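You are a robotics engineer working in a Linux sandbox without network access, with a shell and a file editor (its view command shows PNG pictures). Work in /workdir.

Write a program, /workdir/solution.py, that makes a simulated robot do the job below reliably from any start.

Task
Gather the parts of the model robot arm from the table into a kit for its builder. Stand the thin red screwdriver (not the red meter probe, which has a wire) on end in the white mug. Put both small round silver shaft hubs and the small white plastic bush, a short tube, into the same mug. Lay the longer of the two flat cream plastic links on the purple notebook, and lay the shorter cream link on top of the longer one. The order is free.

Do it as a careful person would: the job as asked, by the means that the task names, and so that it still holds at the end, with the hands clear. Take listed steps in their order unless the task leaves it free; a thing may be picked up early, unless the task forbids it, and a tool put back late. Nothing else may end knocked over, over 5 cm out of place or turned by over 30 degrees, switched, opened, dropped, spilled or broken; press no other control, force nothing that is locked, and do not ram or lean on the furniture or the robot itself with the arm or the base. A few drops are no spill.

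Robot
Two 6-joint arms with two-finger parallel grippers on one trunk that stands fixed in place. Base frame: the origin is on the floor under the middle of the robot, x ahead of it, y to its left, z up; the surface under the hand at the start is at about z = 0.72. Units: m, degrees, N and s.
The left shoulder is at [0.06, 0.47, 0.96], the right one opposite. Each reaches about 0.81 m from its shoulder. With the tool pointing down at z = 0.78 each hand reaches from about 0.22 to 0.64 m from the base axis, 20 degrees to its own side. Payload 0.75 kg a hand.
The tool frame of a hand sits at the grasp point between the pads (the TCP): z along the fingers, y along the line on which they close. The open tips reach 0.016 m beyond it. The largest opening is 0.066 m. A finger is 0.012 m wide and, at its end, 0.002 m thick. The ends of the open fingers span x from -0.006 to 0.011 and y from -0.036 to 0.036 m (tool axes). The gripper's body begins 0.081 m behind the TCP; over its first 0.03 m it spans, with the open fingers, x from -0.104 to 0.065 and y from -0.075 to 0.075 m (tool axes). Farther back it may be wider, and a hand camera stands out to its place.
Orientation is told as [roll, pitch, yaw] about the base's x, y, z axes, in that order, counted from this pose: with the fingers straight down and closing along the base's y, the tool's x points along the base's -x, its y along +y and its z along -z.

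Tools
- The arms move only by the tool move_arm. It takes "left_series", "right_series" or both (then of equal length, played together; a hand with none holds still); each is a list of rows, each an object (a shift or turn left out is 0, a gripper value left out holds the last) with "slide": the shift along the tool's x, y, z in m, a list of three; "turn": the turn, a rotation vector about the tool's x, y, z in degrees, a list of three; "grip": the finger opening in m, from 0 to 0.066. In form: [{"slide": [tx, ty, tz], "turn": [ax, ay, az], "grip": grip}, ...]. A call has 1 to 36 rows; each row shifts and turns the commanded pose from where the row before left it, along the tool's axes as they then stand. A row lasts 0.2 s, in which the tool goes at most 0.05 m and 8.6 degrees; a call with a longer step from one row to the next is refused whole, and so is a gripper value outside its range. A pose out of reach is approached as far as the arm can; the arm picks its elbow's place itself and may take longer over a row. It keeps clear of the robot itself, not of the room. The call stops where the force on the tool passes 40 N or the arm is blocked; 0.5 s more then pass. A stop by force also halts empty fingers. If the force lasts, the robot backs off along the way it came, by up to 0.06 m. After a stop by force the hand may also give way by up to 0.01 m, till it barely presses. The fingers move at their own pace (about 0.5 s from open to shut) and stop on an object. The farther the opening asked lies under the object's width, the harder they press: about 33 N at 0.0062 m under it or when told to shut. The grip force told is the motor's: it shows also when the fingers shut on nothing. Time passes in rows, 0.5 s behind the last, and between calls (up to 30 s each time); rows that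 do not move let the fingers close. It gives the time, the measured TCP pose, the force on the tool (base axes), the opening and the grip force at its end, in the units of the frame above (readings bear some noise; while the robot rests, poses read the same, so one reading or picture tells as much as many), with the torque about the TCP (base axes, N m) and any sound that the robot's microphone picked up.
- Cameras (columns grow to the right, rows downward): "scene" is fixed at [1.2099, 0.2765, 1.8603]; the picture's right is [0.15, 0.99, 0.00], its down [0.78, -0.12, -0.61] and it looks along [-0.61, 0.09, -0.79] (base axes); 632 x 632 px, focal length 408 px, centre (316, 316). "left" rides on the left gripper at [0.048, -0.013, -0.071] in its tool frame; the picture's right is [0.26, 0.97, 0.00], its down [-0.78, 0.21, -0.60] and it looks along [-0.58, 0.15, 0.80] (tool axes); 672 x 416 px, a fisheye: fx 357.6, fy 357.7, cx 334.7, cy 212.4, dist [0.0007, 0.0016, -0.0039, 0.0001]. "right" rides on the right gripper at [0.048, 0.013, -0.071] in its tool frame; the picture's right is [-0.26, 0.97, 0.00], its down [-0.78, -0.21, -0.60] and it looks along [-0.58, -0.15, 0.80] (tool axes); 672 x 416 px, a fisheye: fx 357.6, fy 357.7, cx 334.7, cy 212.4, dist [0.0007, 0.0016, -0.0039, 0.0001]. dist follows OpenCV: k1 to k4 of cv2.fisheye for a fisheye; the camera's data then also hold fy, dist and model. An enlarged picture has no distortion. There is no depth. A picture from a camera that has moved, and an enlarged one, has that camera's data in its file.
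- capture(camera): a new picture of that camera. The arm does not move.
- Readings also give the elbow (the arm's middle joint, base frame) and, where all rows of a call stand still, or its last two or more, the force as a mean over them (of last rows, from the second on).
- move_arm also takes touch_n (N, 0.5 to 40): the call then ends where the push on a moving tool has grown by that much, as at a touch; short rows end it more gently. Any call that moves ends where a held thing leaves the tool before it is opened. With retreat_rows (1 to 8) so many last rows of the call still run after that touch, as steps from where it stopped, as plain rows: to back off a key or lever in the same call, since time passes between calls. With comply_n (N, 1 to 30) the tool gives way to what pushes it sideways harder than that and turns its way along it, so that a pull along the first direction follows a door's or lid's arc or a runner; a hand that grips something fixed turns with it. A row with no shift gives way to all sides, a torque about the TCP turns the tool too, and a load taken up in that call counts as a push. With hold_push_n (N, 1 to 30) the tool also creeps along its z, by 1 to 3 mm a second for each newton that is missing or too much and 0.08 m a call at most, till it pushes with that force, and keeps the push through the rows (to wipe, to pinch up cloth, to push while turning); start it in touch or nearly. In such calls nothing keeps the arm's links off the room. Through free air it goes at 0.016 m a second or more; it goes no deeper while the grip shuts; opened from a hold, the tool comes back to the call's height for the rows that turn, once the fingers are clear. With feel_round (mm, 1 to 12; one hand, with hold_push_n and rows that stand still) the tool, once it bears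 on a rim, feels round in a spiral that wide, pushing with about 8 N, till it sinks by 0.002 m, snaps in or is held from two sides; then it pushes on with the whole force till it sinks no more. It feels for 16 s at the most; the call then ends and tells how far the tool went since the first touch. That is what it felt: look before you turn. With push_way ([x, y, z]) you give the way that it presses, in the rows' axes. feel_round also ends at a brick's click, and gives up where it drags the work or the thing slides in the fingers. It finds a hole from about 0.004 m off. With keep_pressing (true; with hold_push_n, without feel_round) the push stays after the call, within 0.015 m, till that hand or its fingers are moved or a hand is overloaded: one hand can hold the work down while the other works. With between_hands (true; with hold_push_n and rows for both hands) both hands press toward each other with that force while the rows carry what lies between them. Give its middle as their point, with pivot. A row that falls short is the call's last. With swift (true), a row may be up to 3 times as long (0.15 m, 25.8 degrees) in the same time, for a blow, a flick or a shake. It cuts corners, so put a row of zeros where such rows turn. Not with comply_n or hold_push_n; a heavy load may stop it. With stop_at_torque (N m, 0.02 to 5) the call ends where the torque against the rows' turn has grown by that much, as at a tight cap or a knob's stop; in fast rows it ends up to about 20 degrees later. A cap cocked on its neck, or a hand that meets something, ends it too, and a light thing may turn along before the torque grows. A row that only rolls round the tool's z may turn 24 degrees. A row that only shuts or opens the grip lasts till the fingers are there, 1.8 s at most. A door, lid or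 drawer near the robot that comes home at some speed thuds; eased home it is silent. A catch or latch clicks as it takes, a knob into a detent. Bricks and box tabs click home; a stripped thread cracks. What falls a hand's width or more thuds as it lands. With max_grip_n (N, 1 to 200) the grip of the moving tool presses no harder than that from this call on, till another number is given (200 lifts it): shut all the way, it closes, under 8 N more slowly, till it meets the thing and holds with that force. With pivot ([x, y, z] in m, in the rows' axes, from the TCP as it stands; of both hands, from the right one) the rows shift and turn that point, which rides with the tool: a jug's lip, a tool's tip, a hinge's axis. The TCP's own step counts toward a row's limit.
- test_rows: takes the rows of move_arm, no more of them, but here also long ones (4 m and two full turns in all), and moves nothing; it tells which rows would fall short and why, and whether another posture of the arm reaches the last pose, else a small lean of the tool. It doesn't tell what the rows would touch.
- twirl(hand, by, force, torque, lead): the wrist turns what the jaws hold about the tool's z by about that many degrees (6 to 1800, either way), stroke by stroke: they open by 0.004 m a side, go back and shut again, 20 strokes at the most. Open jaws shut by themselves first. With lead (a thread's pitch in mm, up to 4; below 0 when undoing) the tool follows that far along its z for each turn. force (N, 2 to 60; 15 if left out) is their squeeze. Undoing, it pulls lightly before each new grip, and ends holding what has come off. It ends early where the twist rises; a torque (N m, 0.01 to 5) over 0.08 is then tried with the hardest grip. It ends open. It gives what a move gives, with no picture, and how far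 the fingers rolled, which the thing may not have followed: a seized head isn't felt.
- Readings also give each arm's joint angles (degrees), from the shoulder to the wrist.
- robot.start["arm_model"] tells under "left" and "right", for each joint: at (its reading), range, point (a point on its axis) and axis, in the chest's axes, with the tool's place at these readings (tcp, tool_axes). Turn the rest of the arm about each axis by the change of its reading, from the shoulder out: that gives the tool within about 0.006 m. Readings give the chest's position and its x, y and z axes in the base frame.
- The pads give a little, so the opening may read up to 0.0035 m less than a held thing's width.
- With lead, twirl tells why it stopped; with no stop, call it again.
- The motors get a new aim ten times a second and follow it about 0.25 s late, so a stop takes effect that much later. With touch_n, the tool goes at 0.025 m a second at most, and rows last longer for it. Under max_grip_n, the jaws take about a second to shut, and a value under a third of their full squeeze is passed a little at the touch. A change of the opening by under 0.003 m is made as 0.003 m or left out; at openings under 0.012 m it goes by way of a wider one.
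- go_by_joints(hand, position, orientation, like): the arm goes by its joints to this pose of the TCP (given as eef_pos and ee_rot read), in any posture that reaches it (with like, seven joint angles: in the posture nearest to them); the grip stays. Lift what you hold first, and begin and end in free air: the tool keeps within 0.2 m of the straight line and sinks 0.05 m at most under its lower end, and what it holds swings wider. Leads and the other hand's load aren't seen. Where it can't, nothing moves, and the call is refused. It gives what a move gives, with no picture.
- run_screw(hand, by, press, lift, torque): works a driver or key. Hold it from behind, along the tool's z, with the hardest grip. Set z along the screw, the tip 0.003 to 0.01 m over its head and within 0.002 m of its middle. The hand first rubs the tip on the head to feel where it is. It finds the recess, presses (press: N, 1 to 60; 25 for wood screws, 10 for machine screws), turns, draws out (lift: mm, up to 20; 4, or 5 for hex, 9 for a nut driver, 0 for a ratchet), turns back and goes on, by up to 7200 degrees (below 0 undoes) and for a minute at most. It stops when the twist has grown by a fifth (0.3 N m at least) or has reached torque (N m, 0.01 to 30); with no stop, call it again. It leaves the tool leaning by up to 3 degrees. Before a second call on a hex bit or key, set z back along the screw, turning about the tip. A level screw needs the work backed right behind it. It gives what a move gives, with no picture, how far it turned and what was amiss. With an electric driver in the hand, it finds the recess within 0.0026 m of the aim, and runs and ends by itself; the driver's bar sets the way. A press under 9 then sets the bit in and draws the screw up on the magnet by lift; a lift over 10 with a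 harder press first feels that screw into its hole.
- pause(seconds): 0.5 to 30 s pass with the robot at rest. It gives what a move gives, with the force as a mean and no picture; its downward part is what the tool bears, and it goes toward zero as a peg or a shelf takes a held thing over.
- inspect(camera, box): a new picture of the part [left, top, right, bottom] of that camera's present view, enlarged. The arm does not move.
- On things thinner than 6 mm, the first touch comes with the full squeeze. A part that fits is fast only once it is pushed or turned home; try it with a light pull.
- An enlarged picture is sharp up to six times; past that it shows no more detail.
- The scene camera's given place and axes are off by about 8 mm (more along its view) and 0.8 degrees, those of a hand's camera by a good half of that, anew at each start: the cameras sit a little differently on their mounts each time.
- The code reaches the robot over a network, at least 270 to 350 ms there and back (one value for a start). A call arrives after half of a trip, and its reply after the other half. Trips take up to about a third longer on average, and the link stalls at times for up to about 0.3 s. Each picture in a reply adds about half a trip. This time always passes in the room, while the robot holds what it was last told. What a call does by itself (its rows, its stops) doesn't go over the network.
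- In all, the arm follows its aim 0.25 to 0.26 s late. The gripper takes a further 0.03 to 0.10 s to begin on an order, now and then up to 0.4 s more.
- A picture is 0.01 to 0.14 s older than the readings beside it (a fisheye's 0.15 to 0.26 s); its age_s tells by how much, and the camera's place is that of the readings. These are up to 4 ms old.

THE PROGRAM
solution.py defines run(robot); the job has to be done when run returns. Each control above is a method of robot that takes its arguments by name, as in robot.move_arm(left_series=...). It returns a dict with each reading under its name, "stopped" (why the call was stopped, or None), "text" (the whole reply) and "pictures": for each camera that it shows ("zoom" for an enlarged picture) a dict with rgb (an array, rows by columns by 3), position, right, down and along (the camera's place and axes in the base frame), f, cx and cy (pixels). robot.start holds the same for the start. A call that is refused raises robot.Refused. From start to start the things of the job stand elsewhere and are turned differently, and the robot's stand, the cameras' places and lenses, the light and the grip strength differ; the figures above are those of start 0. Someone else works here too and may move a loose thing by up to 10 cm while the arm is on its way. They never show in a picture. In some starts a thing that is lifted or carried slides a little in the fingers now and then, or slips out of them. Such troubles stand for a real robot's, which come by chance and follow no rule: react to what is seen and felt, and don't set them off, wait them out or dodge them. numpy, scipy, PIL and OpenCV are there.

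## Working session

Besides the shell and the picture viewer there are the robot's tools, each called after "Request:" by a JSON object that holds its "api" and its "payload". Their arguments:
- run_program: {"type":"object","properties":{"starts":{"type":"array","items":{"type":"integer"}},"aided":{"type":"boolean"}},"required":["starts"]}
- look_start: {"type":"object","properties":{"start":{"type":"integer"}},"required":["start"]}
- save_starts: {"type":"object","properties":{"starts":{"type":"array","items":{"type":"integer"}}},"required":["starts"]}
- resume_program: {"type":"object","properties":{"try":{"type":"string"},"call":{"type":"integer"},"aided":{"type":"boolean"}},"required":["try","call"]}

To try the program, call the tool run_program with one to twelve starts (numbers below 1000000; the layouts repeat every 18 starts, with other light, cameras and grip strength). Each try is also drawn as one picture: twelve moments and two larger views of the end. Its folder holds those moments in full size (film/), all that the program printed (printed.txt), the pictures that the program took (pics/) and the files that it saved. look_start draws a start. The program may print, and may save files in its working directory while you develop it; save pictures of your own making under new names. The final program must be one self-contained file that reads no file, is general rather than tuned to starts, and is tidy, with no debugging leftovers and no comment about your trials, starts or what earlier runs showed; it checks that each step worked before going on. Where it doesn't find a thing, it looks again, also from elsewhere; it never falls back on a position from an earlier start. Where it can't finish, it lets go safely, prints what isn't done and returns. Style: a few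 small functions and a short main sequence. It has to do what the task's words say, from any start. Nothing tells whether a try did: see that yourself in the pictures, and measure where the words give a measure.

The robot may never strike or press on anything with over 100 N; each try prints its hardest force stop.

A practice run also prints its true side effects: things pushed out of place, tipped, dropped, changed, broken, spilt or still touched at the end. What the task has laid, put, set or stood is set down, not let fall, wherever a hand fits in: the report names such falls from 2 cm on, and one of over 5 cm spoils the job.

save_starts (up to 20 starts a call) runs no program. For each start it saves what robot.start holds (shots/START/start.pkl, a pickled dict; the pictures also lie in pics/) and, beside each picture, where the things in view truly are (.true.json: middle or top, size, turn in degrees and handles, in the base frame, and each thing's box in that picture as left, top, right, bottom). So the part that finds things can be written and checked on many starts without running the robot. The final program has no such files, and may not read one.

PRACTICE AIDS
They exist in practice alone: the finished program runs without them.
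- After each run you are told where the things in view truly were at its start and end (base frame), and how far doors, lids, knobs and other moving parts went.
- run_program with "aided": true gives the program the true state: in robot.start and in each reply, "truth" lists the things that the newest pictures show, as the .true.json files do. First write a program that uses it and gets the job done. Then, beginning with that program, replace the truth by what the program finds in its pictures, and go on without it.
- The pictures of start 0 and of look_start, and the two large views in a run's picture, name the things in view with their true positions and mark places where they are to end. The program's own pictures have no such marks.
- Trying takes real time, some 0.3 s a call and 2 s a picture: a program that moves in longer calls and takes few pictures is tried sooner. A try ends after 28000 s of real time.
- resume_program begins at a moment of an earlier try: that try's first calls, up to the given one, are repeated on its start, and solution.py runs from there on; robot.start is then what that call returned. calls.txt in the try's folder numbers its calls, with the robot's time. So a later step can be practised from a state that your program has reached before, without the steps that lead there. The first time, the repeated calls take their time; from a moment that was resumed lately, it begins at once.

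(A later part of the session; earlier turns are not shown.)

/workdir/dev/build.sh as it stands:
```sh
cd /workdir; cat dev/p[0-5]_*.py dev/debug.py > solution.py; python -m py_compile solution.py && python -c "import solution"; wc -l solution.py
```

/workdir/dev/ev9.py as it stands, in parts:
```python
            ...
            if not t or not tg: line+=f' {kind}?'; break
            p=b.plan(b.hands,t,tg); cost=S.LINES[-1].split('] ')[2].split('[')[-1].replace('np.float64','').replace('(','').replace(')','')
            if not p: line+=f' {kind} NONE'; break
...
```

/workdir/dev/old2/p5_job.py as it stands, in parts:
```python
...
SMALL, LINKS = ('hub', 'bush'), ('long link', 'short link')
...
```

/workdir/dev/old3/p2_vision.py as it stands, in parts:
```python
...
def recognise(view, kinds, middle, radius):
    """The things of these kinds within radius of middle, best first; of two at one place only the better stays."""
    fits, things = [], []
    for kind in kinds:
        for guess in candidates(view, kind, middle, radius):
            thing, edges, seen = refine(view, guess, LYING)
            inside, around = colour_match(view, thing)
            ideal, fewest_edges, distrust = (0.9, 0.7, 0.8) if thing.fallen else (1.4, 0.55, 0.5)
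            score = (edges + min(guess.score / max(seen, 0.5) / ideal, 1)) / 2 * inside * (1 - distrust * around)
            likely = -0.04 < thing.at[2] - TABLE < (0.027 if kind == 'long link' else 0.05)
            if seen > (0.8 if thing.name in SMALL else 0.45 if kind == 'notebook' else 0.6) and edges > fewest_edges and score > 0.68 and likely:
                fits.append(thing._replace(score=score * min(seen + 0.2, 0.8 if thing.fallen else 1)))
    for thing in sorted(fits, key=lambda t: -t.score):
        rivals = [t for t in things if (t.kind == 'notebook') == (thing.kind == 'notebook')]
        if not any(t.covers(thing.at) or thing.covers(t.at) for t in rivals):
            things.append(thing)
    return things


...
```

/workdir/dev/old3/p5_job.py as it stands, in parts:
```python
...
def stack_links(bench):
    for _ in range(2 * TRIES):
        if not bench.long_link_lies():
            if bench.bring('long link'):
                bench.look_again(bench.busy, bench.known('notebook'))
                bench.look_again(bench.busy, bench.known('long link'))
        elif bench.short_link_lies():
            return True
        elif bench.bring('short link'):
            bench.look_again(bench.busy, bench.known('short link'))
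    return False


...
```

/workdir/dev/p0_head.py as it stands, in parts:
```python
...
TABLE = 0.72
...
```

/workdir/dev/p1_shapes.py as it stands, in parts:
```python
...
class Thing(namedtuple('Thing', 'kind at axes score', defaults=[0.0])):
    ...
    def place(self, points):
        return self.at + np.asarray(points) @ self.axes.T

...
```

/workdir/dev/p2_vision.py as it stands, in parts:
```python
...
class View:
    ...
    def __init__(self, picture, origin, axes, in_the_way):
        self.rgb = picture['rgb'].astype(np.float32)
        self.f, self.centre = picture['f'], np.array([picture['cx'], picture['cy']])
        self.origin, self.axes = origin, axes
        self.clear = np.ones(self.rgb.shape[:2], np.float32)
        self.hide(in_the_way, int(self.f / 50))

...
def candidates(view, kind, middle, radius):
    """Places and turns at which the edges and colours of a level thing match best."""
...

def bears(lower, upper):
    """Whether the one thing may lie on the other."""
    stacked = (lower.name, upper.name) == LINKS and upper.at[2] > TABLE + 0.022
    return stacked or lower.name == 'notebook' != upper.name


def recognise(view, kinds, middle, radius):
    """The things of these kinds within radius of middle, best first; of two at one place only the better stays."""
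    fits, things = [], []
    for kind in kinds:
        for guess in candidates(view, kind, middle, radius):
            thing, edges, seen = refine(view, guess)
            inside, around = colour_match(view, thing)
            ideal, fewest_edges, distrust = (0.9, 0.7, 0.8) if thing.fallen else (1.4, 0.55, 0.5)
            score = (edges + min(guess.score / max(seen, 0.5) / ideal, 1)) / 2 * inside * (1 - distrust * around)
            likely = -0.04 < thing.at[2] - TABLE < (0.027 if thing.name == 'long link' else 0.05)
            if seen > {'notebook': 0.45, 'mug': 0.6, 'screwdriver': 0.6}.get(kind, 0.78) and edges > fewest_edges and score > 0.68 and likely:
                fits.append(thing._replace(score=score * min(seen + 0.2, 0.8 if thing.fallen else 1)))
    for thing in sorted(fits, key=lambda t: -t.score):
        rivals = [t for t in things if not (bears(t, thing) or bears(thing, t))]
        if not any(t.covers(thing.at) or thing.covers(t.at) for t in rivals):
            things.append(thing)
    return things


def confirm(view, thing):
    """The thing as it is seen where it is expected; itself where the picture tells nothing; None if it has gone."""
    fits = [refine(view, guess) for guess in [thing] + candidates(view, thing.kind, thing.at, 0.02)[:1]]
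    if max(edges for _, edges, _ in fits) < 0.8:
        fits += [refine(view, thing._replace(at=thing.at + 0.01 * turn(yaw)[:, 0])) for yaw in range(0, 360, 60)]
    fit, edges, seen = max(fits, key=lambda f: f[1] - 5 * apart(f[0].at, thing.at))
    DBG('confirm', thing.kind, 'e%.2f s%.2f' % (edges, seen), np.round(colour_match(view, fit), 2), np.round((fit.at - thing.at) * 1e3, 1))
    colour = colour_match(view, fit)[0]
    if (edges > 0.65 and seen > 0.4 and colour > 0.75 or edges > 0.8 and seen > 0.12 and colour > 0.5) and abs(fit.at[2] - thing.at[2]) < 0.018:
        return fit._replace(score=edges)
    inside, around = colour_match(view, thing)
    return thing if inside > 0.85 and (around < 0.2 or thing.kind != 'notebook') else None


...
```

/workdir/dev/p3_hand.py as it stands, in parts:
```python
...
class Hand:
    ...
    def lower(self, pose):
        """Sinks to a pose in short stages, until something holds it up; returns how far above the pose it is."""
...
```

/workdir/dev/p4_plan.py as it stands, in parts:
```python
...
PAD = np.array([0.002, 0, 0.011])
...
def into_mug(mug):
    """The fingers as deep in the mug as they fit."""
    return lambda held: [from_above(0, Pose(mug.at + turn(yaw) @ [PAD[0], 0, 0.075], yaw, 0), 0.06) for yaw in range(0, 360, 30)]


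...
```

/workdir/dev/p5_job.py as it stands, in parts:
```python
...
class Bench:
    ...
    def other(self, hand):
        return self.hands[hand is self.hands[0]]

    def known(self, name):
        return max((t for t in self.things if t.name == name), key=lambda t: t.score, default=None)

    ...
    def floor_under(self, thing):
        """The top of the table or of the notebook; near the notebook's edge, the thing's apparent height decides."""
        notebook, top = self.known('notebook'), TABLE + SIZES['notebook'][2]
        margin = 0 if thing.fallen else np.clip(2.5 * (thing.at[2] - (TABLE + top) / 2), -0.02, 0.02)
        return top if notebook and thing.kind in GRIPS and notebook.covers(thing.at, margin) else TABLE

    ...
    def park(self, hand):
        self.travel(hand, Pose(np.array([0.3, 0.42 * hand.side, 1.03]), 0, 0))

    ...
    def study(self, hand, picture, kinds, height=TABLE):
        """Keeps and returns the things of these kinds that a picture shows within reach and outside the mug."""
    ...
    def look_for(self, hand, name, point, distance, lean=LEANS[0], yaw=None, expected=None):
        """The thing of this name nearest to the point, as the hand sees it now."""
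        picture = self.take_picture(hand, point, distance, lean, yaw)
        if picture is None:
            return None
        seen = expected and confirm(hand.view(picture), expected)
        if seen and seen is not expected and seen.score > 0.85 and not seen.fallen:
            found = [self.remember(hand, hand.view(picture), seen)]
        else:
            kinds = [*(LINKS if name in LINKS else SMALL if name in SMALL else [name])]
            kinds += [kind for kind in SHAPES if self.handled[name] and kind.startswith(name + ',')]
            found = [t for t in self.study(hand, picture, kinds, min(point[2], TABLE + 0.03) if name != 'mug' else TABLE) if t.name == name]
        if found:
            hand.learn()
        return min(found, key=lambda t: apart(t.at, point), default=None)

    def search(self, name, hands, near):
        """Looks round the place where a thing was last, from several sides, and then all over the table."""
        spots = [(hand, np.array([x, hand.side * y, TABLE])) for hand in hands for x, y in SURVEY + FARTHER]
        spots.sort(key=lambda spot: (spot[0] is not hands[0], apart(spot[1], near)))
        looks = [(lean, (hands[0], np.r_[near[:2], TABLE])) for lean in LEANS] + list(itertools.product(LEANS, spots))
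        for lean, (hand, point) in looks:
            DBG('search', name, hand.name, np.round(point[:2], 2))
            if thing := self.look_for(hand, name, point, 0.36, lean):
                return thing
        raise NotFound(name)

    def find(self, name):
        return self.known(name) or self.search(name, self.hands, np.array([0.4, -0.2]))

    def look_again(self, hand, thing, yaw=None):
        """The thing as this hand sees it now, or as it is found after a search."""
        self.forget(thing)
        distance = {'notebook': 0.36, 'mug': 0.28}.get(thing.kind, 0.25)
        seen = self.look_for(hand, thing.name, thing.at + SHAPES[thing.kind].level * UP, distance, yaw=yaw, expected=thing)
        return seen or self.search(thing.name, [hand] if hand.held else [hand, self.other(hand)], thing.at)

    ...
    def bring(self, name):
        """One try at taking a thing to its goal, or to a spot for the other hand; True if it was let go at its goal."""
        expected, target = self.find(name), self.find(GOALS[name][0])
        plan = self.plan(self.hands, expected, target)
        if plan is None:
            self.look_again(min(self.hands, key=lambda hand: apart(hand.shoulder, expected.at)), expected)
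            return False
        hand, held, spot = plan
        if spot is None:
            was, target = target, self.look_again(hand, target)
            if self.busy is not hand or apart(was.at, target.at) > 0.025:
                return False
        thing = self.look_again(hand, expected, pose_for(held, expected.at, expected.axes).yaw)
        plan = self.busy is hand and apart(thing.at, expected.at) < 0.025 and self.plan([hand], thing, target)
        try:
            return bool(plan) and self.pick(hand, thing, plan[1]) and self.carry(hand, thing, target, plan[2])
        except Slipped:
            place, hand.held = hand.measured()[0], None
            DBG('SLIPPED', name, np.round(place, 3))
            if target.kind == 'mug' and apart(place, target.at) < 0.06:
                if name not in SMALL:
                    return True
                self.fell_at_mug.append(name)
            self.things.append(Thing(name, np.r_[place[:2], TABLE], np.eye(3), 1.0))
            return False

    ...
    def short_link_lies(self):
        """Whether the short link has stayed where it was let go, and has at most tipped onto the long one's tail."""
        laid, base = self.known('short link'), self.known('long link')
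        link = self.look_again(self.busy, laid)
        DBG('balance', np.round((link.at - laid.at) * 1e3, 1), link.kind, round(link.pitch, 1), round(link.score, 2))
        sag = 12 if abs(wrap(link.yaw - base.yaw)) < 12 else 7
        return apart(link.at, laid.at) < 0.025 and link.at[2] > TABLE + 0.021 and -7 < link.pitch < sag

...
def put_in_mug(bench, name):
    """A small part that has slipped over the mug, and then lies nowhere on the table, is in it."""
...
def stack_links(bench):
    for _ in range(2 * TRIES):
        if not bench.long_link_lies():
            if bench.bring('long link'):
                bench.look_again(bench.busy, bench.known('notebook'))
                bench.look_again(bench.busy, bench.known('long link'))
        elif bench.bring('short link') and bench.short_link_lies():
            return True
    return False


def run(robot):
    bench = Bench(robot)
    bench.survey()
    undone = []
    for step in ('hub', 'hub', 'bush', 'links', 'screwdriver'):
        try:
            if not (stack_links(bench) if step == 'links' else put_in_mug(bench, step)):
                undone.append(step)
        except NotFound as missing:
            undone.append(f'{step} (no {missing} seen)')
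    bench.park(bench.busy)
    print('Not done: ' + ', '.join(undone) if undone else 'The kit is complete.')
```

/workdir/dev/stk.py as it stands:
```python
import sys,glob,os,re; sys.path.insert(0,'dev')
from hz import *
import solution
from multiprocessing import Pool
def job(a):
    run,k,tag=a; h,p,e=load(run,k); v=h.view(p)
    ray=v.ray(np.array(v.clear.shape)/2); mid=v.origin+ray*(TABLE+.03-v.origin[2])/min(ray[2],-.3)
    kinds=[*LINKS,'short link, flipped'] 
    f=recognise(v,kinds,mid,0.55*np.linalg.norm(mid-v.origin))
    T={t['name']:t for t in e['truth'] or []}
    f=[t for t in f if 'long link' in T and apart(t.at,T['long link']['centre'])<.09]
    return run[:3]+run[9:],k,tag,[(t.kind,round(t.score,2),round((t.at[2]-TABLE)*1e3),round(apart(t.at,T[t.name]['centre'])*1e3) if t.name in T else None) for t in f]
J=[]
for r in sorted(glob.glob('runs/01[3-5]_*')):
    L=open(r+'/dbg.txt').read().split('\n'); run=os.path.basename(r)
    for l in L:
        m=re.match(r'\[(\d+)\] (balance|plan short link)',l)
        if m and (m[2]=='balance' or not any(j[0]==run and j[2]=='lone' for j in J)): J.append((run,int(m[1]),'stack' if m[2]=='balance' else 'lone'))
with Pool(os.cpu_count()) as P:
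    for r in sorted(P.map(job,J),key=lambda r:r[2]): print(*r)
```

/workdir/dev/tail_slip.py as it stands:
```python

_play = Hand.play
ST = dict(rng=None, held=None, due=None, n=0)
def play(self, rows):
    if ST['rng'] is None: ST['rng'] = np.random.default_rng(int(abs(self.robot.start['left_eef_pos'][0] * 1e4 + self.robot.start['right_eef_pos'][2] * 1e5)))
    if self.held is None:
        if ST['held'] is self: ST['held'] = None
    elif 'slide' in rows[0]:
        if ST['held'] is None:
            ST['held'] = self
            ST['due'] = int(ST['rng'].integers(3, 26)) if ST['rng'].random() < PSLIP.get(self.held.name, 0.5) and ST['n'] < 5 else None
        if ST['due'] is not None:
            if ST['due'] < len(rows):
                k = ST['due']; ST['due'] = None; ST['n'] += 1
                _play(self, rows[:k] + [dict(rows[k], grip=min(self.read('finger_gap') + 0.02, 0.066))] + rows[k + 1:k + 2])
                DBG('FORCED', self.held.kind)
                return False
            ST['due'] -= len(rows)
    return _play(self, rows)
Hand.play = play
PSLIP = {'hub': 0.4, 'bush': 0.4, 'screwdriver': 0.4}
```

```bash
cd /workdir && python - <<'E'
import sys; sys.path.insert(0,'dev'); from sub import sub
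sub('dev/p2_vision.py',
('''def bears(lower, upper):
    """Whether the one thing may lie on the other."""
    stacked = (lower.name, upper.name) == LINKS and upper.at[2] > TABLE + 0.022
    return stacked or lower.name == 'notebook' != upper.name


''',''),
("""        rivals = [t for t in things if not (bears(t, thing) or bears(thing, t))]
""","""        rivals = [t for t in things if (t.kind == 'notebook') == (thing.kind == 'notebook')]
"""),
("""    return thing if inside > 0.85 and (around < 0.2 or thing.kind != 'notebook') else None
""","""    return thing if inside > 0.85 and (around < 0.2 if thing.kind == 'notebook' else seen < 0.5) else None
"""))
sub('dev/p4_plan.py',("[PAD[0], 0, 0.075]","[PAD[0], 0, 0.08]"))
sub('dev/p5_job.py',
("""self.study(hand, picture, kinds, min(point[2], TABLE + 0.03) if name != 'mug' else TABLE) if t.name == name]""",
 """self.study(hand, picture, kinds, expected.at[2] if expected else TABLE) if t.name == name]"""),
("""            self.things.append(Thing(name, np.r_[place[:2], TABLE], np.eye(3), 1.0))
""","""            lost = Thing(name, place, np.eye(3), 1.0)
            self.things.append(lost._replace(at=np.r_[place[:2], self.floor_under(lost)]))
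"""),
("""        laid, base = self.known('short link'), self.known('long link')
        link = self.look_again(self.busy, laid)
""","""        laid, base = self.find('short link'), self.known('long link')
        if laid.at[2] < TABLE + 0.021:
            return False
        link = self.look_again(self.busy, laid)
"""),
("""        elif bench.bring('short link') and bench.short_link_lies():
            return True
""","""        elif bench.short_link_lies():
            return True
        else:
            bench.bring('short link')
"""),
("""    undone = []
    for step in ('hub', 'hub', 'bush', 'links', 'screwdriver'):
        try:
            if not (stack_links(bench) if step == 'links' else put_in_mug(bench, step)):
                undone.append(step)
        except NotFound as missing:
            undone.append(f'{step} (no {missing} seen)')
    bench.park(bench.busy)
""","""    done = {}
    for step in ('first hub', 'second hub', 'bush', 'links', 'screwdriver', 'links'):
        try:
            done[step] = stack_links(bench) if step == 'links' else put_in_mug(bench, step.split()[-1])
        except NotFound as missing:
            print(f'No {missing} is seen.')
            done[step] = False
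    bench.park(bench.busy)
    undone = [step for step in done if not done[step]]
"""))
E
sh dev/build.sh; sed -i "s/mid=v.origin+ray\*(TABLE+.03-v.origin\[2\])/mid=v.origin+ray*(TABLE+(.032 if tag=='stack' else .015)-v.origin[2])/" dev/stk.py; sed -i "s/re.match(r'\\\\\[(\\\\d+)\\\\\] (balance|plan short link)',l)/re.match(r'\\\\[(\\\\d+)\\\\] (balance|plan short link)',l) if 'start50' not in r else None/" dev/stk.py; OMP_NUM_THREADS=1 python dev/stk.py | sed "s/np.float64//g; s/np.float32//g; s/ link//g; s/'//g" | paste - - 
```

```text
1101 solution.py
01336 33 lone [(long, (0.95), 16, 8)]	01337 33 lone [(long, (0.98), 14, 2)]
01339 36 lone [(long, (0.91), 14, 1)]	01342 34 lone [(long, (0.93), 13, 1)]
01348 38 lone [(long, (0.99), 17, 3)]	01349 33 lone [(long, (1.0), 16, 8)]
01351 33 lone [(long, (0.94), 15, 3)]	01352 33 lone [(long, (0.95), 17, 7)]
01353 39 lone [(long, (0.99), 13, 4)]	01453 33 lone [(long, (1.0), 12, 4)]
01456 51 lone [(long, (0.98), 14, 10)]	01458 32 lone [(long, (0.94), 16, 6)]
01461 191 lone [(long, (0.95), 15, 1)]	01463 45 lone [(long, (0.97), 12, 1)]
01465 129 lone [(long, (0.96), 15, 4)]	01566 48 lone [(long, (1.0), 17, 4)]
01567 33 lone [(long, (0.97), 14, 4)]	01568 33 lone [(long, (0.94), 14, 5)]
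01569 33 lone [(long, (0.93), 14, 4)]	01570 33 lone [(long, (0.95), 15, 9)]
01571 33 lone [(long, (0.99), 14, 3)]	01572 38 lone [(long, (0.98), 16, 6)]
01573 33 lone [(long, (0.99), 15, 2)]	01574 45 lone [(long, (0.99), 13, 8)]
01575 36 lone [(long, (0.91), 15, 5)]	01576 33 lone [(long, (0.93), 17, 5)]
01577 39 lone [(long, (0.93), 15, 0)]	01336 33 stack [(long, (0.93), 16, 8)]
01336 38 stack [(short, (0.82), 31, 8)]	01337 33 stack [(long, (0.95), 14, 2)]
01337 36 stack []	01337 41 stack [(short, (0.91), 30, 2)]
01339 36 stack [(long, (0.87), 14, 1)]	01339 41 stack [(short, (0.85), 30, 1)]
01342 34 stack [(long, (0.89), 13, 1)]	01342 37 stack []
01342 42 stack [(short, (0.8), 30, 1)]	01348 38 stack [(long, (0.96), 17, 3)]
01348 43 stack [(short, (0.88), 33, 2)]	01349 33 stack [(long, (0.95), 16, 8)]
01349 42 stack []	01349 47 stack [(short, (0.77), 32, 8)]
01351 33 stack [(long, (0.77), 25, 11)]	01351 38 stack [(short, (0.85), 33, 4)]
01352 33 stack [(long, (0.93), 17, 7)]	01352 38 stack [(short, (0.87), 34, 8)]
01353 39 stack [(long, (0.92), 13, 4)]	01353 42 stack []
01353 47 stack [(short, (0.84), 31, 7)]	01453 43 stack [(short, (0.87), 28, 4)]
01456 62 stack [(short, (0.79), 28, 238)]	01456 67 stack [(long, (0.93), 13, 11)]
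01456 72 stack [(long, (0.95), 13, 11)]	01456 83 stack [(long, (0.93), 13, 11)]
01456 143 stack [(short, (0.89), 29, 10)]	01458 37 stack [(short, (0.87), 33, 6)]
01463 56 stack [(short, (0.92), 32, 4)]	01465 148 stack [(short, (0.9), 31, 4)]
01566 53 stack [(short, (0.84), 33, 4)]	01567 38 stack [(short, (0.86), 30, 4)]
01568 38 stack [(short, (0.82), 30, 3)]	01569 38 stack []
01570 39 stack [(short, (0.79), 33, 8)]	01571 38 stack [(short, (0.94), 31, 8)]
01572 43 stack [(short, (0.8), 31, 5)]	01573 41 stack [(short, (0.93), 30, 2)]
01574 53 stack [(short, (0.89), 30, 8)]	01575 41 stack [(short, (0.95), 31, 4)]
01576 38 stack [(short, (0.87), 32, 7)]	01577 44 stack [(short, (0.85), 32, 2)]
```

```bash
cd /workdir && python - <<'E'
import sys; sys.path.insert(0,'dev'); from sub import sub
sub('dev/p2_vision.py',
("""        for guess in candidates(view, kind, middle, radius):
""","""        highest = TABLE + (0.015 if kind.startswith('long link') else 0.035)
        for guess in candidates(view, kind, np.r_[middle[:2], min(middle[2], highest)], radius):
"""),
("""            likely = -0.04 < thing.at[2] - TABLE < (0.027 if thing.name == 'long link' else 0.05)
""","""            likely = TABLE - 0.04 < thing.at[2] < highest + 0.013
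"""))
sub('dev/p5_job.py',
("expected.at[2] if expected else TABLE) if t.name == name]","expected.at[2] if expected else point[2]) if t.name == name]"),
("(hands[0], np.r_[near[:2], TABLE])) for lean","(hands[0], near)) for lean"),
("np.array([0.4, -0.2]))","np.array([0.4, -0.2, TABLE]))"))
E
sh dev/build.sh; sed -i "s/r) else None/r) else None/; s/glob.glob('runs\/01\[3-5\]_\*')/glob.glob(sys.argv[1])/" dev/stk.py;  OMP_NUM_THREADS=1 python dev/stk.py 'runs/014_start56' | sed "s/np.float64//g; s/np.float32//g; s/ link//g; s/'//g"; cat dev/tail_slip.py >> solution.py
```

```text
1102 solution.py
01456 51 lone [(long, (0.98), 14, 10)]
01456 62 stack [(short, (0.79), 28, 238)]
01456 67 stack [(long, (1.0), 13, 11)]
01456 72 stack [(long, (1.0), 13, 11)]
01456 83 stack [(long, (1.0), 13, 11)]
01456 143 stack [(short, (0.89), 29, 10)]
```

Request:
{"api": "run_program", "payload": {"starts": [55,56,61,65,78,79,80,81,82,83], "aided": true}}

```text
start 55: the program ran to its end; ended at 1995 s after 848 calls; force stops 0; side effects: none; picture: runs/016_start55/film.png
truly, at the start (base frame, m): insulated screwdriver middle [0.384, 0.364, 0.726], turned 43.0 degrees; mug middle [0.43, -0.388, 0.767], turned 175.0 degrees; motor stand middle [0.797, 0.854, 0.799], turned -98.0 degrees; shaft hub middle [0.311, -0.153, 0.726], turned -138.0 degrees; shaft hub middle [0.404, -0.24, 0.726], turned -127.0 degrees; nylon bush middle [0.32, -0.308, 0.73], turned -130.0 degrees; long link middle [0.328, 0.056, 0.728], turned -53.0 degrees; notebook middle [0.516, -0.077, 0.729], turned 89.0 degrees; short link middle [0.497, 0.22, 0.728], turned -145.0 degrees; circuit board middle [0.57, 0.11, 0.726], turned -85.0 degrees; spray button middle [0.74, -0.23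, 0.844], slid to -0.0 (shut 0.0, open 0.006); wiring sheet middle [0.6, -0.38, 0.72], its own corners [[0.534, -0.27, 0.72], [0.519, -0.48, 0.721], [0.666, -0.49, 0.721], [0.681, -0.28, 0.72]], 100% lying open; cross screwdriver middle [0.68, 0.07, 0.735], turned -86.0 degrees; iron cord middle [0.681, -0.109, 0.726]; alcohol sprayer middle [0.74, -0.23, 0.776], turned -90.0 degrees
truly, at the end (base frame, m): insulated screwdriver middle [0.477, -0.416, 0.798], turned -28.0 degrees; mug middle [0.459, -0.39, 0.767], turned -179.0 degrees; motor stand middle [0.797, 0.854, 0.799], turned -98.0 degrees; shaft hub middle [0.477, -0.391, 0.733], turned -129.0 degrees; shaft hub middle [0.477, -0.389, 0.745], turned -76.0 degrees; nylon bush middle [0.496, -0.394, 0.738], turned -101.0 degrees; long link middle [0.525, -0.057, 0.744], turned 48.0 degrees; notebook middle [0.52, -0.061, 0.729], turned 93.0 degrees; short link middle [0.497, 0.22, 0.728], turned -145.0 degrees; wiring sheet middle [0.6, -0.38, 0.72], its own corners [[0.534, -0.27, 0.72], [0.519, -0.48, 0.721], [0.666, -0.49, 0.721], [0.681, -0.28, 0.72]], 100% lying open; test probe middle [0.554, 0.64, 0.726], turned -90.0 degrees
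truly, parts that move: spray button slides from 0 (shut) to 6 (open) mm: -0 at the start, -0 to -0 on the way, -0 at the end; space bar slides from 0 (shut) to 2 (open) mm: -0 at the start, -0 to -0 on the way, -0 at the end; enter key slides from 0 (shut) to 2 (open) mm: -0 at the start, -0 to -0 on the way, -0 at the end; kitchen scale tare button slides from 0 (shut) to 2 (open) mm: -0 at the start, -0 to -0 on the way, -0 at the end; sprung minus contact slides from 0 (shut) to 4 (open) mm: -0 at the start, -0 to -0 on the way, -0 at the end; solder wire slides from 0 (shut) to 45 (open) mm: 0 at the start, 0 to 0 on the way, 0 at the end
Not done: links

start 56: the program ran to its end; ended at 682 s after 307 calls; force stops 0; side effects: none; picture: runs/016_start56/film.png
truly, at the start (base frame, m): insulated screwdriver middle [0.398, 0.385, 0.726], turned 162.0 degrees; mug middle [0.357, -0.332, 0.767], turned -100.0 degrees; motor stand middle [0.847, 0.854, 0.799], turned -98.0 degrees; shaft hub middle [0.355, -0.188, 0.726], turned 162.0 degrees; shaft hub middle [0.356, -0.034, 0.726], turned 33.0 degrees; nylon bush middle [0.448, -0.12, 0.73], turned 60.0 degrees; long link middle [0.375, 0.163, 0.728], turned 40.0 degrees; notebook middle [0.561, -0.104, 0.729], turned 5.0 degrees; short link middle [0.508, 0.135, 0.728], turned -62.0 degrees; circuit board middle [0.62, 0.11, 0.726], turned -85.0 degrees
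truly, at the end (base frame, m): insulated screwdriver middle [0.356, -0.338, 0.798], turned -12.0 degrees; mug middle [0.357, -0.331, 0.767], turned -99.0 degrees; motor stand middle [0.847, 0.854, 0.799], turned -98.0 degrees; shaft hub middle [0.358, -0.312, 0.733], turned 161.0 degrees; shaft hub middle [0.379, -0.322, 0.735], turned 77.0 degrees; nylon bush middle [0.372, -0.296, 0.74], turned 101.0 degrees; long link middle [0.562, -0.103, 0.744], turned 79.0 degrees; notebook middle [0.561, -0.104, 0.729], turned 4.0 degrees; short link middle [0.558, -0.137, 0.761], turned 65.0 degrees
truly, parts that move: spray button slides from 0 (shut) to 6 (open) mm: -0 at the start, -0 to -0 on the way, -0 at the end; top pedestal drawer slides from 0 (shut) to 455 (open) mm: 0 at the start, 0 to 0 on the way, 0 at the end; enter key slides from 0 (shut) to 2 (open) mm: -0 at the start, -0 to -0 on the way, -0 at the end; printed wheel turns from 0 (shut) to 360 (open) degrees: 0 at the start, 0 to 0 on the way, 0 at the end; space bar slides from 0 (shut) to 2 (open) mm: -0 at the start, -0 to -0 on the way, -0 at the end
The kit is complete.

start 61: the program ran to its end; ended at 1518 s after 686 calls; force stops 0; side effects: none; picture: runs/016_start61/film.png
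truly, at the start (base frame, m): insulated screwdriver middle [0.375, 0.438, 0.726], turned -6.0 degrees; mug middle [0.399, -0.211, 0.767], turned -177.0 degrees; motor stand middle [0.847, 0.954, 0.799], turned -98.0 degrees; shaft hub middle [0.399, 0.038, 0.726], turned -134.0 degrees; shaft hub middle [0.413, -0.055, 0.726], turned 177.0 degrees; nylon bush middle [0.406, -0.103, 0.73], turned 81.0 degrees; long link middle [0.399, 0.254, 0.728], turned 124.0 degrees; notebook middle [0.557, -0.035, 0.729], turned 108.0 degrees; short link middle [0.508, 0.112, 0.728], turned 4.0 degrees; circuit board middle [0.62, 0.21, 0.726], turned -85.0 degrees; cross screwdriver middle [0.73, 0.17, 0.735], turned -86.0 degrees
truly, at the end (base frame, m): insulated screwdriver middle [0.426, -0.216, 0.787], turned -178.0 degrees; mug middle [0.399, -0.211, 0.767], turned -177.0 degrees; motor stand middle [0.847, 0.954, 0.799], turned -98.0 degrees; shaft hub middle [0.413, -0.206, 0.733], turned -164.0 degrees; shaft hub middle [0.425, -0.232, 0.733], turned -127.0 degrees; nylon bush middle [0.437, -0.211, 0.737], turned 80.0 degrees; long link middle [0.556, -0.031, 0.744], turned -57.0 degrees; notebook middle [0.556, -0.033, 0.729], turned 109.0 degrees; short link middle [0.535, -0.001, 0.76], turned -72.0 degrees
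truly, parts that move: spray button slides from 0 (shut) to 6 (open) mm: -0 at the start, -0 to -0 on the way, -0 at the end; sprung minus contact slides from 0 (shut) to 4 (open) mm: -0 at the start, -0 to -0 on the way, -0 at the end; enter key slides from 0 (shut) to 2 (open) mm: -0 at the start, -0 to -0 on the way, -0 at the end; solder wire slides from 0 (shut) to 45 (open) mm: 0 at the start, 0 to 0 on the way, 0 at the end
Not done: second hub

start 65: the program ran to its end; ended at 1604 s after 659 calls; force stops 4, the hardest at 47 N; side effects: long link was let fall 3 cm into its place; picture: runs/016_start65/film.png
truly, at the start (base frame, m): insulated screwdriver middle [0.461, 0.295, 0.726], turned -29.0 degrees; mug middle [0.341, -0.405, 0.767], turned 142.0 degrees; motor stand middle [0.797, 0.854, 0.799], turned -98.0 degrees; shaft hub middle [0.327, -0.105, 0.726], turned 5.0 degrees; shaft hub middle [0.332, -0.215, 0.726], turned -140.0 degrees; nylon bush middle [0.438, -0.233, 0.73], turned 24.0 degrees; long link middle [0.335, 0.081, 0.728], turned 9.0 degrees; notebook middle [0.499, -0.11, 0.729], turned -90.0 degrees; short link middle [0.375, 0.169, 0.728], turned 158.0 degrees; circuit board middle [0.57, 0.11, 0.726], turned -85.0 degrees; cross screwdriver middle [0.68, 0.07, 0.735], turned -86.0 degrees; spray button middle [0.74, -0.23, 0.844], slid to -0.0 (shut 0.0, open 0.006); wiring sheet middle [0.6, -0.38, 0.72], its own corners [[0.533, -0.27, 0.72], [0.519, -0.48, 0.721], [0.666, -0.49, 0.721], [0.681, -0.281, 0.72]], 100% lying open
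truly, at the end (base frame, m): insulated screwdriver middle [0.379, -0.41, 0.788], turned 142.0 degrees; mug middle [0.352, -0.414, 0.767], turned 163.0 degrees; motor stand middle [0.797, 0.854, 0.799], turned -98.0 degrees; shaft hub middle [0.374, -0.415, 0.745], turned 29.0 degrees; shaft hub middle [0.373, -0.417, 0.733], turned -120.0 degrees; nylon bush middle [0.352, -0.433, 0.74], turned 168.0 degrees; long link middle [0.501, -0.111, 0.744], turned 0.0 degrees; notebook middle [0.499, -0.11, 0.729], turned -90.0 degrees; short link middle [0.467, -0.11, 0.76], turned 0.0 degrees; wiring sheet middle [0.6, -0.38, 0.72], its own corners [[0.533, -0.27, 0.72], [0.519, -0.48, 0.721], [0.666, -0.49, 0.721], [0.681, -0.281, 0.72]], 100% lying open; test probe middle [0.554, 0.64, 0.726], turned -90.0 degrees
truly, parts that move: spray button slides from 0 (shut) to 6 (open) mm: -0 at the start, -0 to -0 on the way, -0 at the end; space bar slides from 0 (shut) to 2 (open) mm: -0 at the start, -0 to -0 on the way, -0 at the end; enter key slides from 0 (shut) to 2 (open) mm: -0 at the start, -0 to -0 on the way, -0 at the end; sprung minus contact slides from 0 (shut) to 4 (open) mm: -0 at the start, -0 to -0 on the way, -0 at the end; printed wheel turns from 0 (shut) to 360 (open) degrees: 0 at the start, 0 to 0 on the way, 0 at the end; meter dial turns from 0 (shut) to 270 (open) degrees: 0 at the start, 0 to 0 on the way, 0 at the end; kitchen scale tare button slides from 0 (shut) to 2 (open) mm: -0 at the start, -0 to -0 on the way, -0 at the end; speed knob turns from 0 (shut) to 270 (open) degrees: 0 at the start, 0 to 0 on the way, 0 at the end
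The kit is complete.

start 78: the program ran to its end; ended at 773 s after 381 calls; force stops 0; side effects: long link was let fall 4 cm into its place; picture: runs/016_start78/film.png
truly, at the start (base frame, m): insulated screwdriver middle [0.373, 0.299, 0.726], turned -30.0 degrees; mug middle [0.451, -0.413, 0.767], turned -128.0 degrees; motor stand middle [0.797, 0.854, 0.799], turned -98.0 degrees; shaft hub middle [0.295, -0.113, 0.726], turned 56.0 degrees; shaft hub middle [0.335, -0.168, 0.726], turned -50.0 degrees; nylon bush middle [0.342, -0.357, 0.73], turned -103.0 degrees; long link middle [0.32, 0.143, 0.728], turned 89.0 degrees; notebook middle [0.452, -0.136, 0.726], turned -173.0 degrees; short link middle [0.458, 0.119, 0.728], turned 7.0 degrees; circuit board middle [0.57, 0.11, 0.726], turned -85.0 degrees; cross screwdriver middle [0.68, 0.07, 0.735], turned -86.0 degrees
truly, at the end (base frame, m): insulated screwdriver middle [0.443, -0.376, 0.799], turned -56.0 degrees; mug middle [0.451, -0.411, 0.767], turned -123.0 degrees; motor stand middle [0.797, 0.854, 0.799], turned -98.0 degrees; shaft hub middle [0.462, -0.398, 0.745], turned 60.0 degrees; shaft hub middle [0.464, -0.397, 0.733], turned -44.0 degrees; nylon bush middle [0.46, -0.377, 0.74], turned -117.0 degrees; long link middle [0.428, -0.117, 0.741], turned 130.0 degrees; notebook middle [0.454, -0.141, 0.726], turned -172.0 degrees; short link middle [0.451, -0.144, 0.758], turned 129.0 degrees; wiring sheet middle [0.6, -0.38, 0.72], its own corners [[0.533, -0.27, 0.72], [0.519, -0.48, 0.721], [0.666, -0.49, 0.721], [0.681, -0.281, 0.72]], 100% lying open; test probe middle [0.554, 0.64, 0.726], turned -90.0 degrees
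truly, parts that move: spray button slides from 0 (shut) to 6 (open) mm: -0 at the start, -0 to -0 on the way, -0 at the end; space bar slides from 0 (shut) to 2 (open) mm: -0 at the start, -0 to -0 on the way, -0 at the end; enter key slides from 0 (shut) to 2 (open) mm: -0 at the start, -0 to -0 on the way, -0 at the end; sprung minus contact slides from 0 (shut) to 4 (open) mm: -0 at the start, -0 to -0 on the way, -0 at the end; solder wire slides from 0 (shut) to 45 (open) mm: 0 at the start, 0 to 0 on the way, 0 at the end
The kit is complete.

start 79: the program ran to its end; ended at 684 s after 311 calls; force stops 0; side effects: trim driver was dropped, not set down; picture: runs/016_start79/film.png
truly, at the start (base frame, m): insulated screwdriver middle [0.375, 0.438, 0.726], turned -6.0 degrees; mug middle [0.399, -0.211, 0.767], turned -177.0 degrees; motor stand middle [0.847, 0.954, 0.799], turned -98.0 degrees; shaft hub middle [0.399, 0.038, 0.726], turned -134.0 degrees; shaft hub middle [0.413, -0.055, 0.726], turned 177.0 degrees; nylon bush middle [0.406, -0.103, 0.73], turned 81.0 degrees; long link middle [0.399, 0.254, 0.728], turned 124.0 degrees; notebook middle [0.557, -0.035, 0.729], turned 108.0 degrees; short link middle [0.508, 0.112, 0.728], turned 4.0 degrees; circuit board middle [0.62, 0.21, 0.726], turned -85.0 degrees
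truly, at the end (base frame, m): insulated screwdriver middle [0.441, -0.041, 0.732], turned -61.0 degrees; mug middle [0.399, -0.211, 0.767], turned -177.0 degrees; motor stand middle [0.847, 0.954, 0.799], turned -98.0 degrees; shaft hub middle [0.392, -0.205, 0.735], turned -63.0 degrees; shaft hub middle [0.417, -0.214, 0.733], turned -154.0 degrees; nylon bush middle [0.419, -0.19, 0.74], turned -9.0 degrees; long link middle [0.555, -0.036, 0.744], turned -58.0 degrees; notebook middle [0.557, -0.033, 0.729], turned 109.0 degrees; short link middle [0.533, -0.004, 0.76], turned -72.0 degrees
truly, parts that move: spray button slides from 0 (shut) to 6 (open) mm: -0 at the start, -0 to -0 on the way, -0 at the end; top pedestal drawer slides from 0 (shut) to 455 (open) mm: 0 at the start, 0 to 0 on the way, 0 at the end
Not done: screwdriver

start 80: the program ran to its end; ended at 2378 s after 940 calls; force stops 0; side effects: none; picture: runs/016_start80/film.png
truly, at the start (base frame, m): insulated screwdriver middle [0.424, 0.338, 0.726], turned 131.0 degrees; mug middle [0.369, -0.415, 0.767], turned -43.0 degrees; motor stand middle [0.747, 0.854, 0.799], turned -98.0 degrees; shaft hub middle [0.318, -0.041, 0.726], turned -29.0 degrees; shaft hub middle [0.293, -0.09, 0.726], turned 179.0 degrees; nylon bush middle [0.333, -0.237, 0.73], turned 135.0 degrees; long link middle [0.386, 0.106, 0.728], turned -12.0 degrees; notebook middle [0.463, -0.113, 0.729], turned -175.0 degrees; short link middle [0.415, 0.223, 0.728], turned 172.0 degrees; circuit board middle [0.52, 0.11, 0.726], turned -85.0 degrees; spray button middle [0.69, -0.23, 0.844], slid to -0.0 (shut 0.0, open 0.006); iron cord middle [0.631, -0.11, 0.726]; wiring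 sheet middle [0.55, -0.38, 0.72], its own corners [[0.483, -0.27, 0.72], [0.469, -0.48, 0.721], [0.616, -0.49, 0.721], [0.631, -0.281, 0.72]], 100% lying open; cross screwdriver middle [0.63, 0.07, 0.735], turned -86.0 degrees; alcohol sprayer middle [0.69, -0.23, 0.776], turned -90.0 degrees; rechargeable cell middle [0.67, -0.277, 0.727], turned -82.0 degrees
truly, at the end (base frame, m): insulated screwdriver middle [0.36, -0.428, 0.805], turned 61.0 degrees; mug middle [0.369, -0.415, 0.767], turned -43.0 degrees; motor stand middle [0.747, 0.854, 0.799], turned -98.0 degrees; shaft hub middle [0.358, -0.403, 0.733], turned -30.0 degrees; shaft hub middle [0.371, -0.393, 0.737], turned 138.0 degrees; nylon bush middle [0.352, -0.423, 0.737], turned 170.0 degrees; long link middle [0.463, -0.117, 0.744], turned -70.0 degrees; notebook middle [0.462, -0.113, 0.729], turned -174.0 degrees; short link middle [0.449, -0.079, 0.761], turned -69.0 degrees; wiring sheet middle [0.55, -0.38, 0.72], its own corners [[0.483, -0.27, 0.72], [0.469, -0.48, 0.721], [0.616, -0.49, 0.721], [0.631, -0.281, 0.72]], 100% lying open; test probe middle [0.504, 0.64, 0.726], turned -90.0 degrees; red meter lead middle [0.59, 0.485, 0.726]
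truly, parts that move: spray button slides from 0 (shut) to 6 (open) mm: -0 at the start, -0 to -0 on the way, -0 at the end; space bar slides from 0 (shut) to 2 (open) mm: -0 at the start, -0 to -0 on the way, -0 at the end; enter key slides from 0 (shut) to 2 (open) mm: -0 at the start, -0 to -0 on the way, -0 at the end; kitchen scale tare button slides from 0 (shut) to 2 (open) mm: -0 at the start, -0 to -0 on the way, -0 at the end; heat dial turns from 0 (shut) to 270 (open) degrees: 0 at the start, 0 to 0 on the way, 0 at the end; laptop lid turns from 0 (shut) to 130 (open) degrees: 112.1 at the start, 112.1 to 112.1 on the way, 112.1 at the end; printed wheel turns from 0 (shut) to 360 (open) degrees: 0 at the start, 0 to 0 on the way, 0 at the end; meter dial turns from 0 (shut) to 270 (open) degrees: 0 at the start, 0 to 0 on the way, 0 at the end
The kit is complete.

start 81: the program ran to its end; ended at 1049 s after 489 calls; force stops 1, the hardest at 40 N; side effects: none; picture: runs/016_start81/film.png
truly, at the start (base frame, m): insulated screwdriver middle [0.319, 0.355, 0.726], turned 111.0 degrees; mug middle [0.349, -0.382, 0.767], turned 46.0 degrees; motor stand middle [0.797, 0.904, 0.799], turned -98.0 degrees; shaft hub middle [0.302, -0.03, 0.726], turned -120.0 degrees; shaft hub middle [0.356, -0.016, 0.726], turned -75.0 degrees; nylon bush middle [0.472, -0.173, 0.73], turned -154.0 degrees; long link middle [0.34, 0.205, 0.728], turned -167.0 degrees; notebook middle [0.495, -0.062, 0.729], turned 87.0 degrees; short link middle [0.358, 0.091, 0.728], turned 153.0 degrees; circuit board middle [0.57, 0.16, 0.726], turned -85.0 degrees; cross screwdriver middle [0.68, 0.12, 0.735], turned -86.0 degrees
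truly, at the end (base frame, m): insulated screwdriver middle [0.339, -0.422, 0.799], turned -28.0 degrees; mug middle [0.349, -0.382, 0.767], turned 46.0 degrees; motor stand middle [0.797, 0.904, 0.799], turned -98.0 degrees; shaft hub middle [0.344, -0.394, 0.733], turned -120.0 degrees; shaft hub middle [0.315, -0.4, 0.737], turned -79.0 degrees; nylon bush middle [0.331, -0.373, 0.74], turned -122.0 degrees; long link middle [0.497, -0.055, 0.744], turned 116.0 degrees; notebook middle [0.497, -0.059, 0.729], turned 87.0 degrees; short link middle [0.512, -0.095, 0.761], turned 160.0 degrees; wiring sheet middle [0.6, -0.33, 0.72], its own corners [[0.534, -0.22, 0.72], [0.519, -0.43, 0.721], [0.666, -0.44, 0.721], [0.681, -0.23, 0.72]], 100% lying open
truly, parts that move: spray button slides from 0 (shut) to 6 (open) mm: -0 at the start, -0 to -0 on the way, -0 at the end; space bar slides from 0 (shut) to 2 (open) mm: -0 at the start, -0 to -0 on the way, -0 at the end; enter key slides from 0 (shut) to 2 (open) mm: -0 at the start, -0 to -0 on the way, -0 at the end
Not done: second hub

start 82: the program ran to its end; ended at 681 s after 315 calls; force stops 0; side effects: none; picture: runs/016_start82/film.png
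truly, at the start (base frame, m): insulated screwdriver middle [0.522, 0.42, 0.726], turned -149.0 degrees; mug middle [0.456, -0.298, 0.767], turned 3.0 degrees; motor stand middle [0.847, 0.954, 0.799], turned -98.0 degrees; shaft hub middle [0.365, -0.093, 0.726], turned -105.0 degrees; shaft hub middle [0.405, -0.067, 0.726], turned -152.0 degrees; nylon bush middle [0.374, -0.175, 0.73], turned -24.0 degrees; long link middle [0.372, 0.277, 0.728], turned -150.0 degrees; notebook middle [0.534, 0.003, 0.726], turned -7.0 degrees; short link middle [0.506, 0.232, 0.728], turned 104.0 degrees
truly, at the end (base frame, m): insulated screwdriver middle [0.434, -0.324, 0.797], turned -10.0 degrees; mug middle [0.456, -0.298, 0.767], turned 4.0 degrees; motor stand middle [0.847, 0.954, 0.799], turned -98.0 degrees; shaft hub middle [0.441, -0.297, 0.733], turned -104.0 degrees; shaft hub middle [0.456, -0.281, 0.736], turned 119.0 degrees; nylon bush middle [0.431, -0.284, 0.743], turned -25.0 degrees; long link middle [0.538, 0.002, 0.741], turned -67.0 degrees; notebook middle [0.534, 0.003, 0.726], turned -6.0 degrees; short link middle [0.523, 0.036, 0.758], turned -67.0 degrees
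truly, parts that move: spray button slides from 0 (shut) to 6 (open) mm: -0 at the start, -0 to -0 on the way, -0 at the end; enter key slides from 0 (shut) to 2 (open) mm: -0 at the start, -0 to -0 on the way, -0 at the end; space bar slides from 0 (shut) to 2 (open) mm: -0 at the start, -0 to -0 on the way, -0 at the end
The kit is complete.

start 83: the program ran to its end; ended at 1126 s after 478 calls; force stops 4, the hardest at 56 N; side effects: long link was let fall 4 cm into its place; picture: runs/016_start83/film.png
truly, at the start (base frame, m): insulated screwdriver middle [0.461, 0.295, 0.726], turned -29.0 degrees; mug middle [0.341, -0.405, 0.767], turned 142.0 degrees; motor stand middle [0.797, 0.854, 0.799], turned -98.0 degrees; shaft hub middle [0.327, -0.105, 0.726], turned 5.0 degrees; shaft hub middle [0.332, -0.215, 0.726], turned -139.0 degrees; nylon bush middle [0.438, -0.233, 0.73], turned 24.0 degrees; long link middle [0.335, 0.081, 0.728], turned 9.0 degrees; notebook middle [0.499, -0.11, 0.729], turned -90.0 degrees; short link middle [0.375, 0.17, 0.728], turned 158.0 degrees; circuit board middle [0.57, 0.11, 0.726], turned -85.0 degrees
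truly, at the end (base frame, m): insulated screwdriver middle [0.363, -0.431, 0.799], turned -169.0 degrees; mug middle [0.371, -0.433, 0.767], turned 135.0 degrees; motor stand middle [0.797, 0.854, 0.799], turned -98.0 degrees; shaft hub middle [0.402, -0.432, 0.737], turned 17.0 degrees; shaft hub middle [0.372, -0.425, 0.733], turned -152.0 degrees; nylon bush middle [0.369, -0.45, 0.74], turned 144.0 degrees; long link middle [0.488, -0.112, 0.744], turned 0.0 degrees; notebook middle [0.499, -0.11, 0.729], turned -90.0 degrees; short link middle [0.449, -0.107, 0.76], turned 2.0 degrees; wiring sheet middle [0.6, -0.38, 0.72], its own corners [[0.534, -0.27, 0.72], [0.519, -0.48, 0.721], [0.666, -0.49, 0.721], [0.681, -0.28, 0.72]], 100% lying open; test probe middle [0.554, 0.64, 0.726], turned -90.0 degrees
truly, parts that move: spray button slides from 0 (shut) to 6 (open) mm: -0 at the start, -0 to -0 on the way, -0 at the end; space bar slides from 0 (shut) to 2 (open) mm: -0 at the start, -0 to -0 on the way, -0 at the end; enter key slides from 0 (shut) to 2 (open) mm: -0 at the start, -0 to -0 on the way, -0 at the end; printed wheel turns from 0 (shut) to 360 (open) degrees: 0 at the start, 0 to 0 on the way, 0 at the end; meter dial turns from 0 (shut) to 270 (open) degrees: 0 at the start, 0 to 0 on the way, 0 at the end; kitchen scale tare button slides from 0 (shut) to 2 (open) mm: -0 at the start, -0 to -0 on the way, -0 at the end
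Not done: second hub
```

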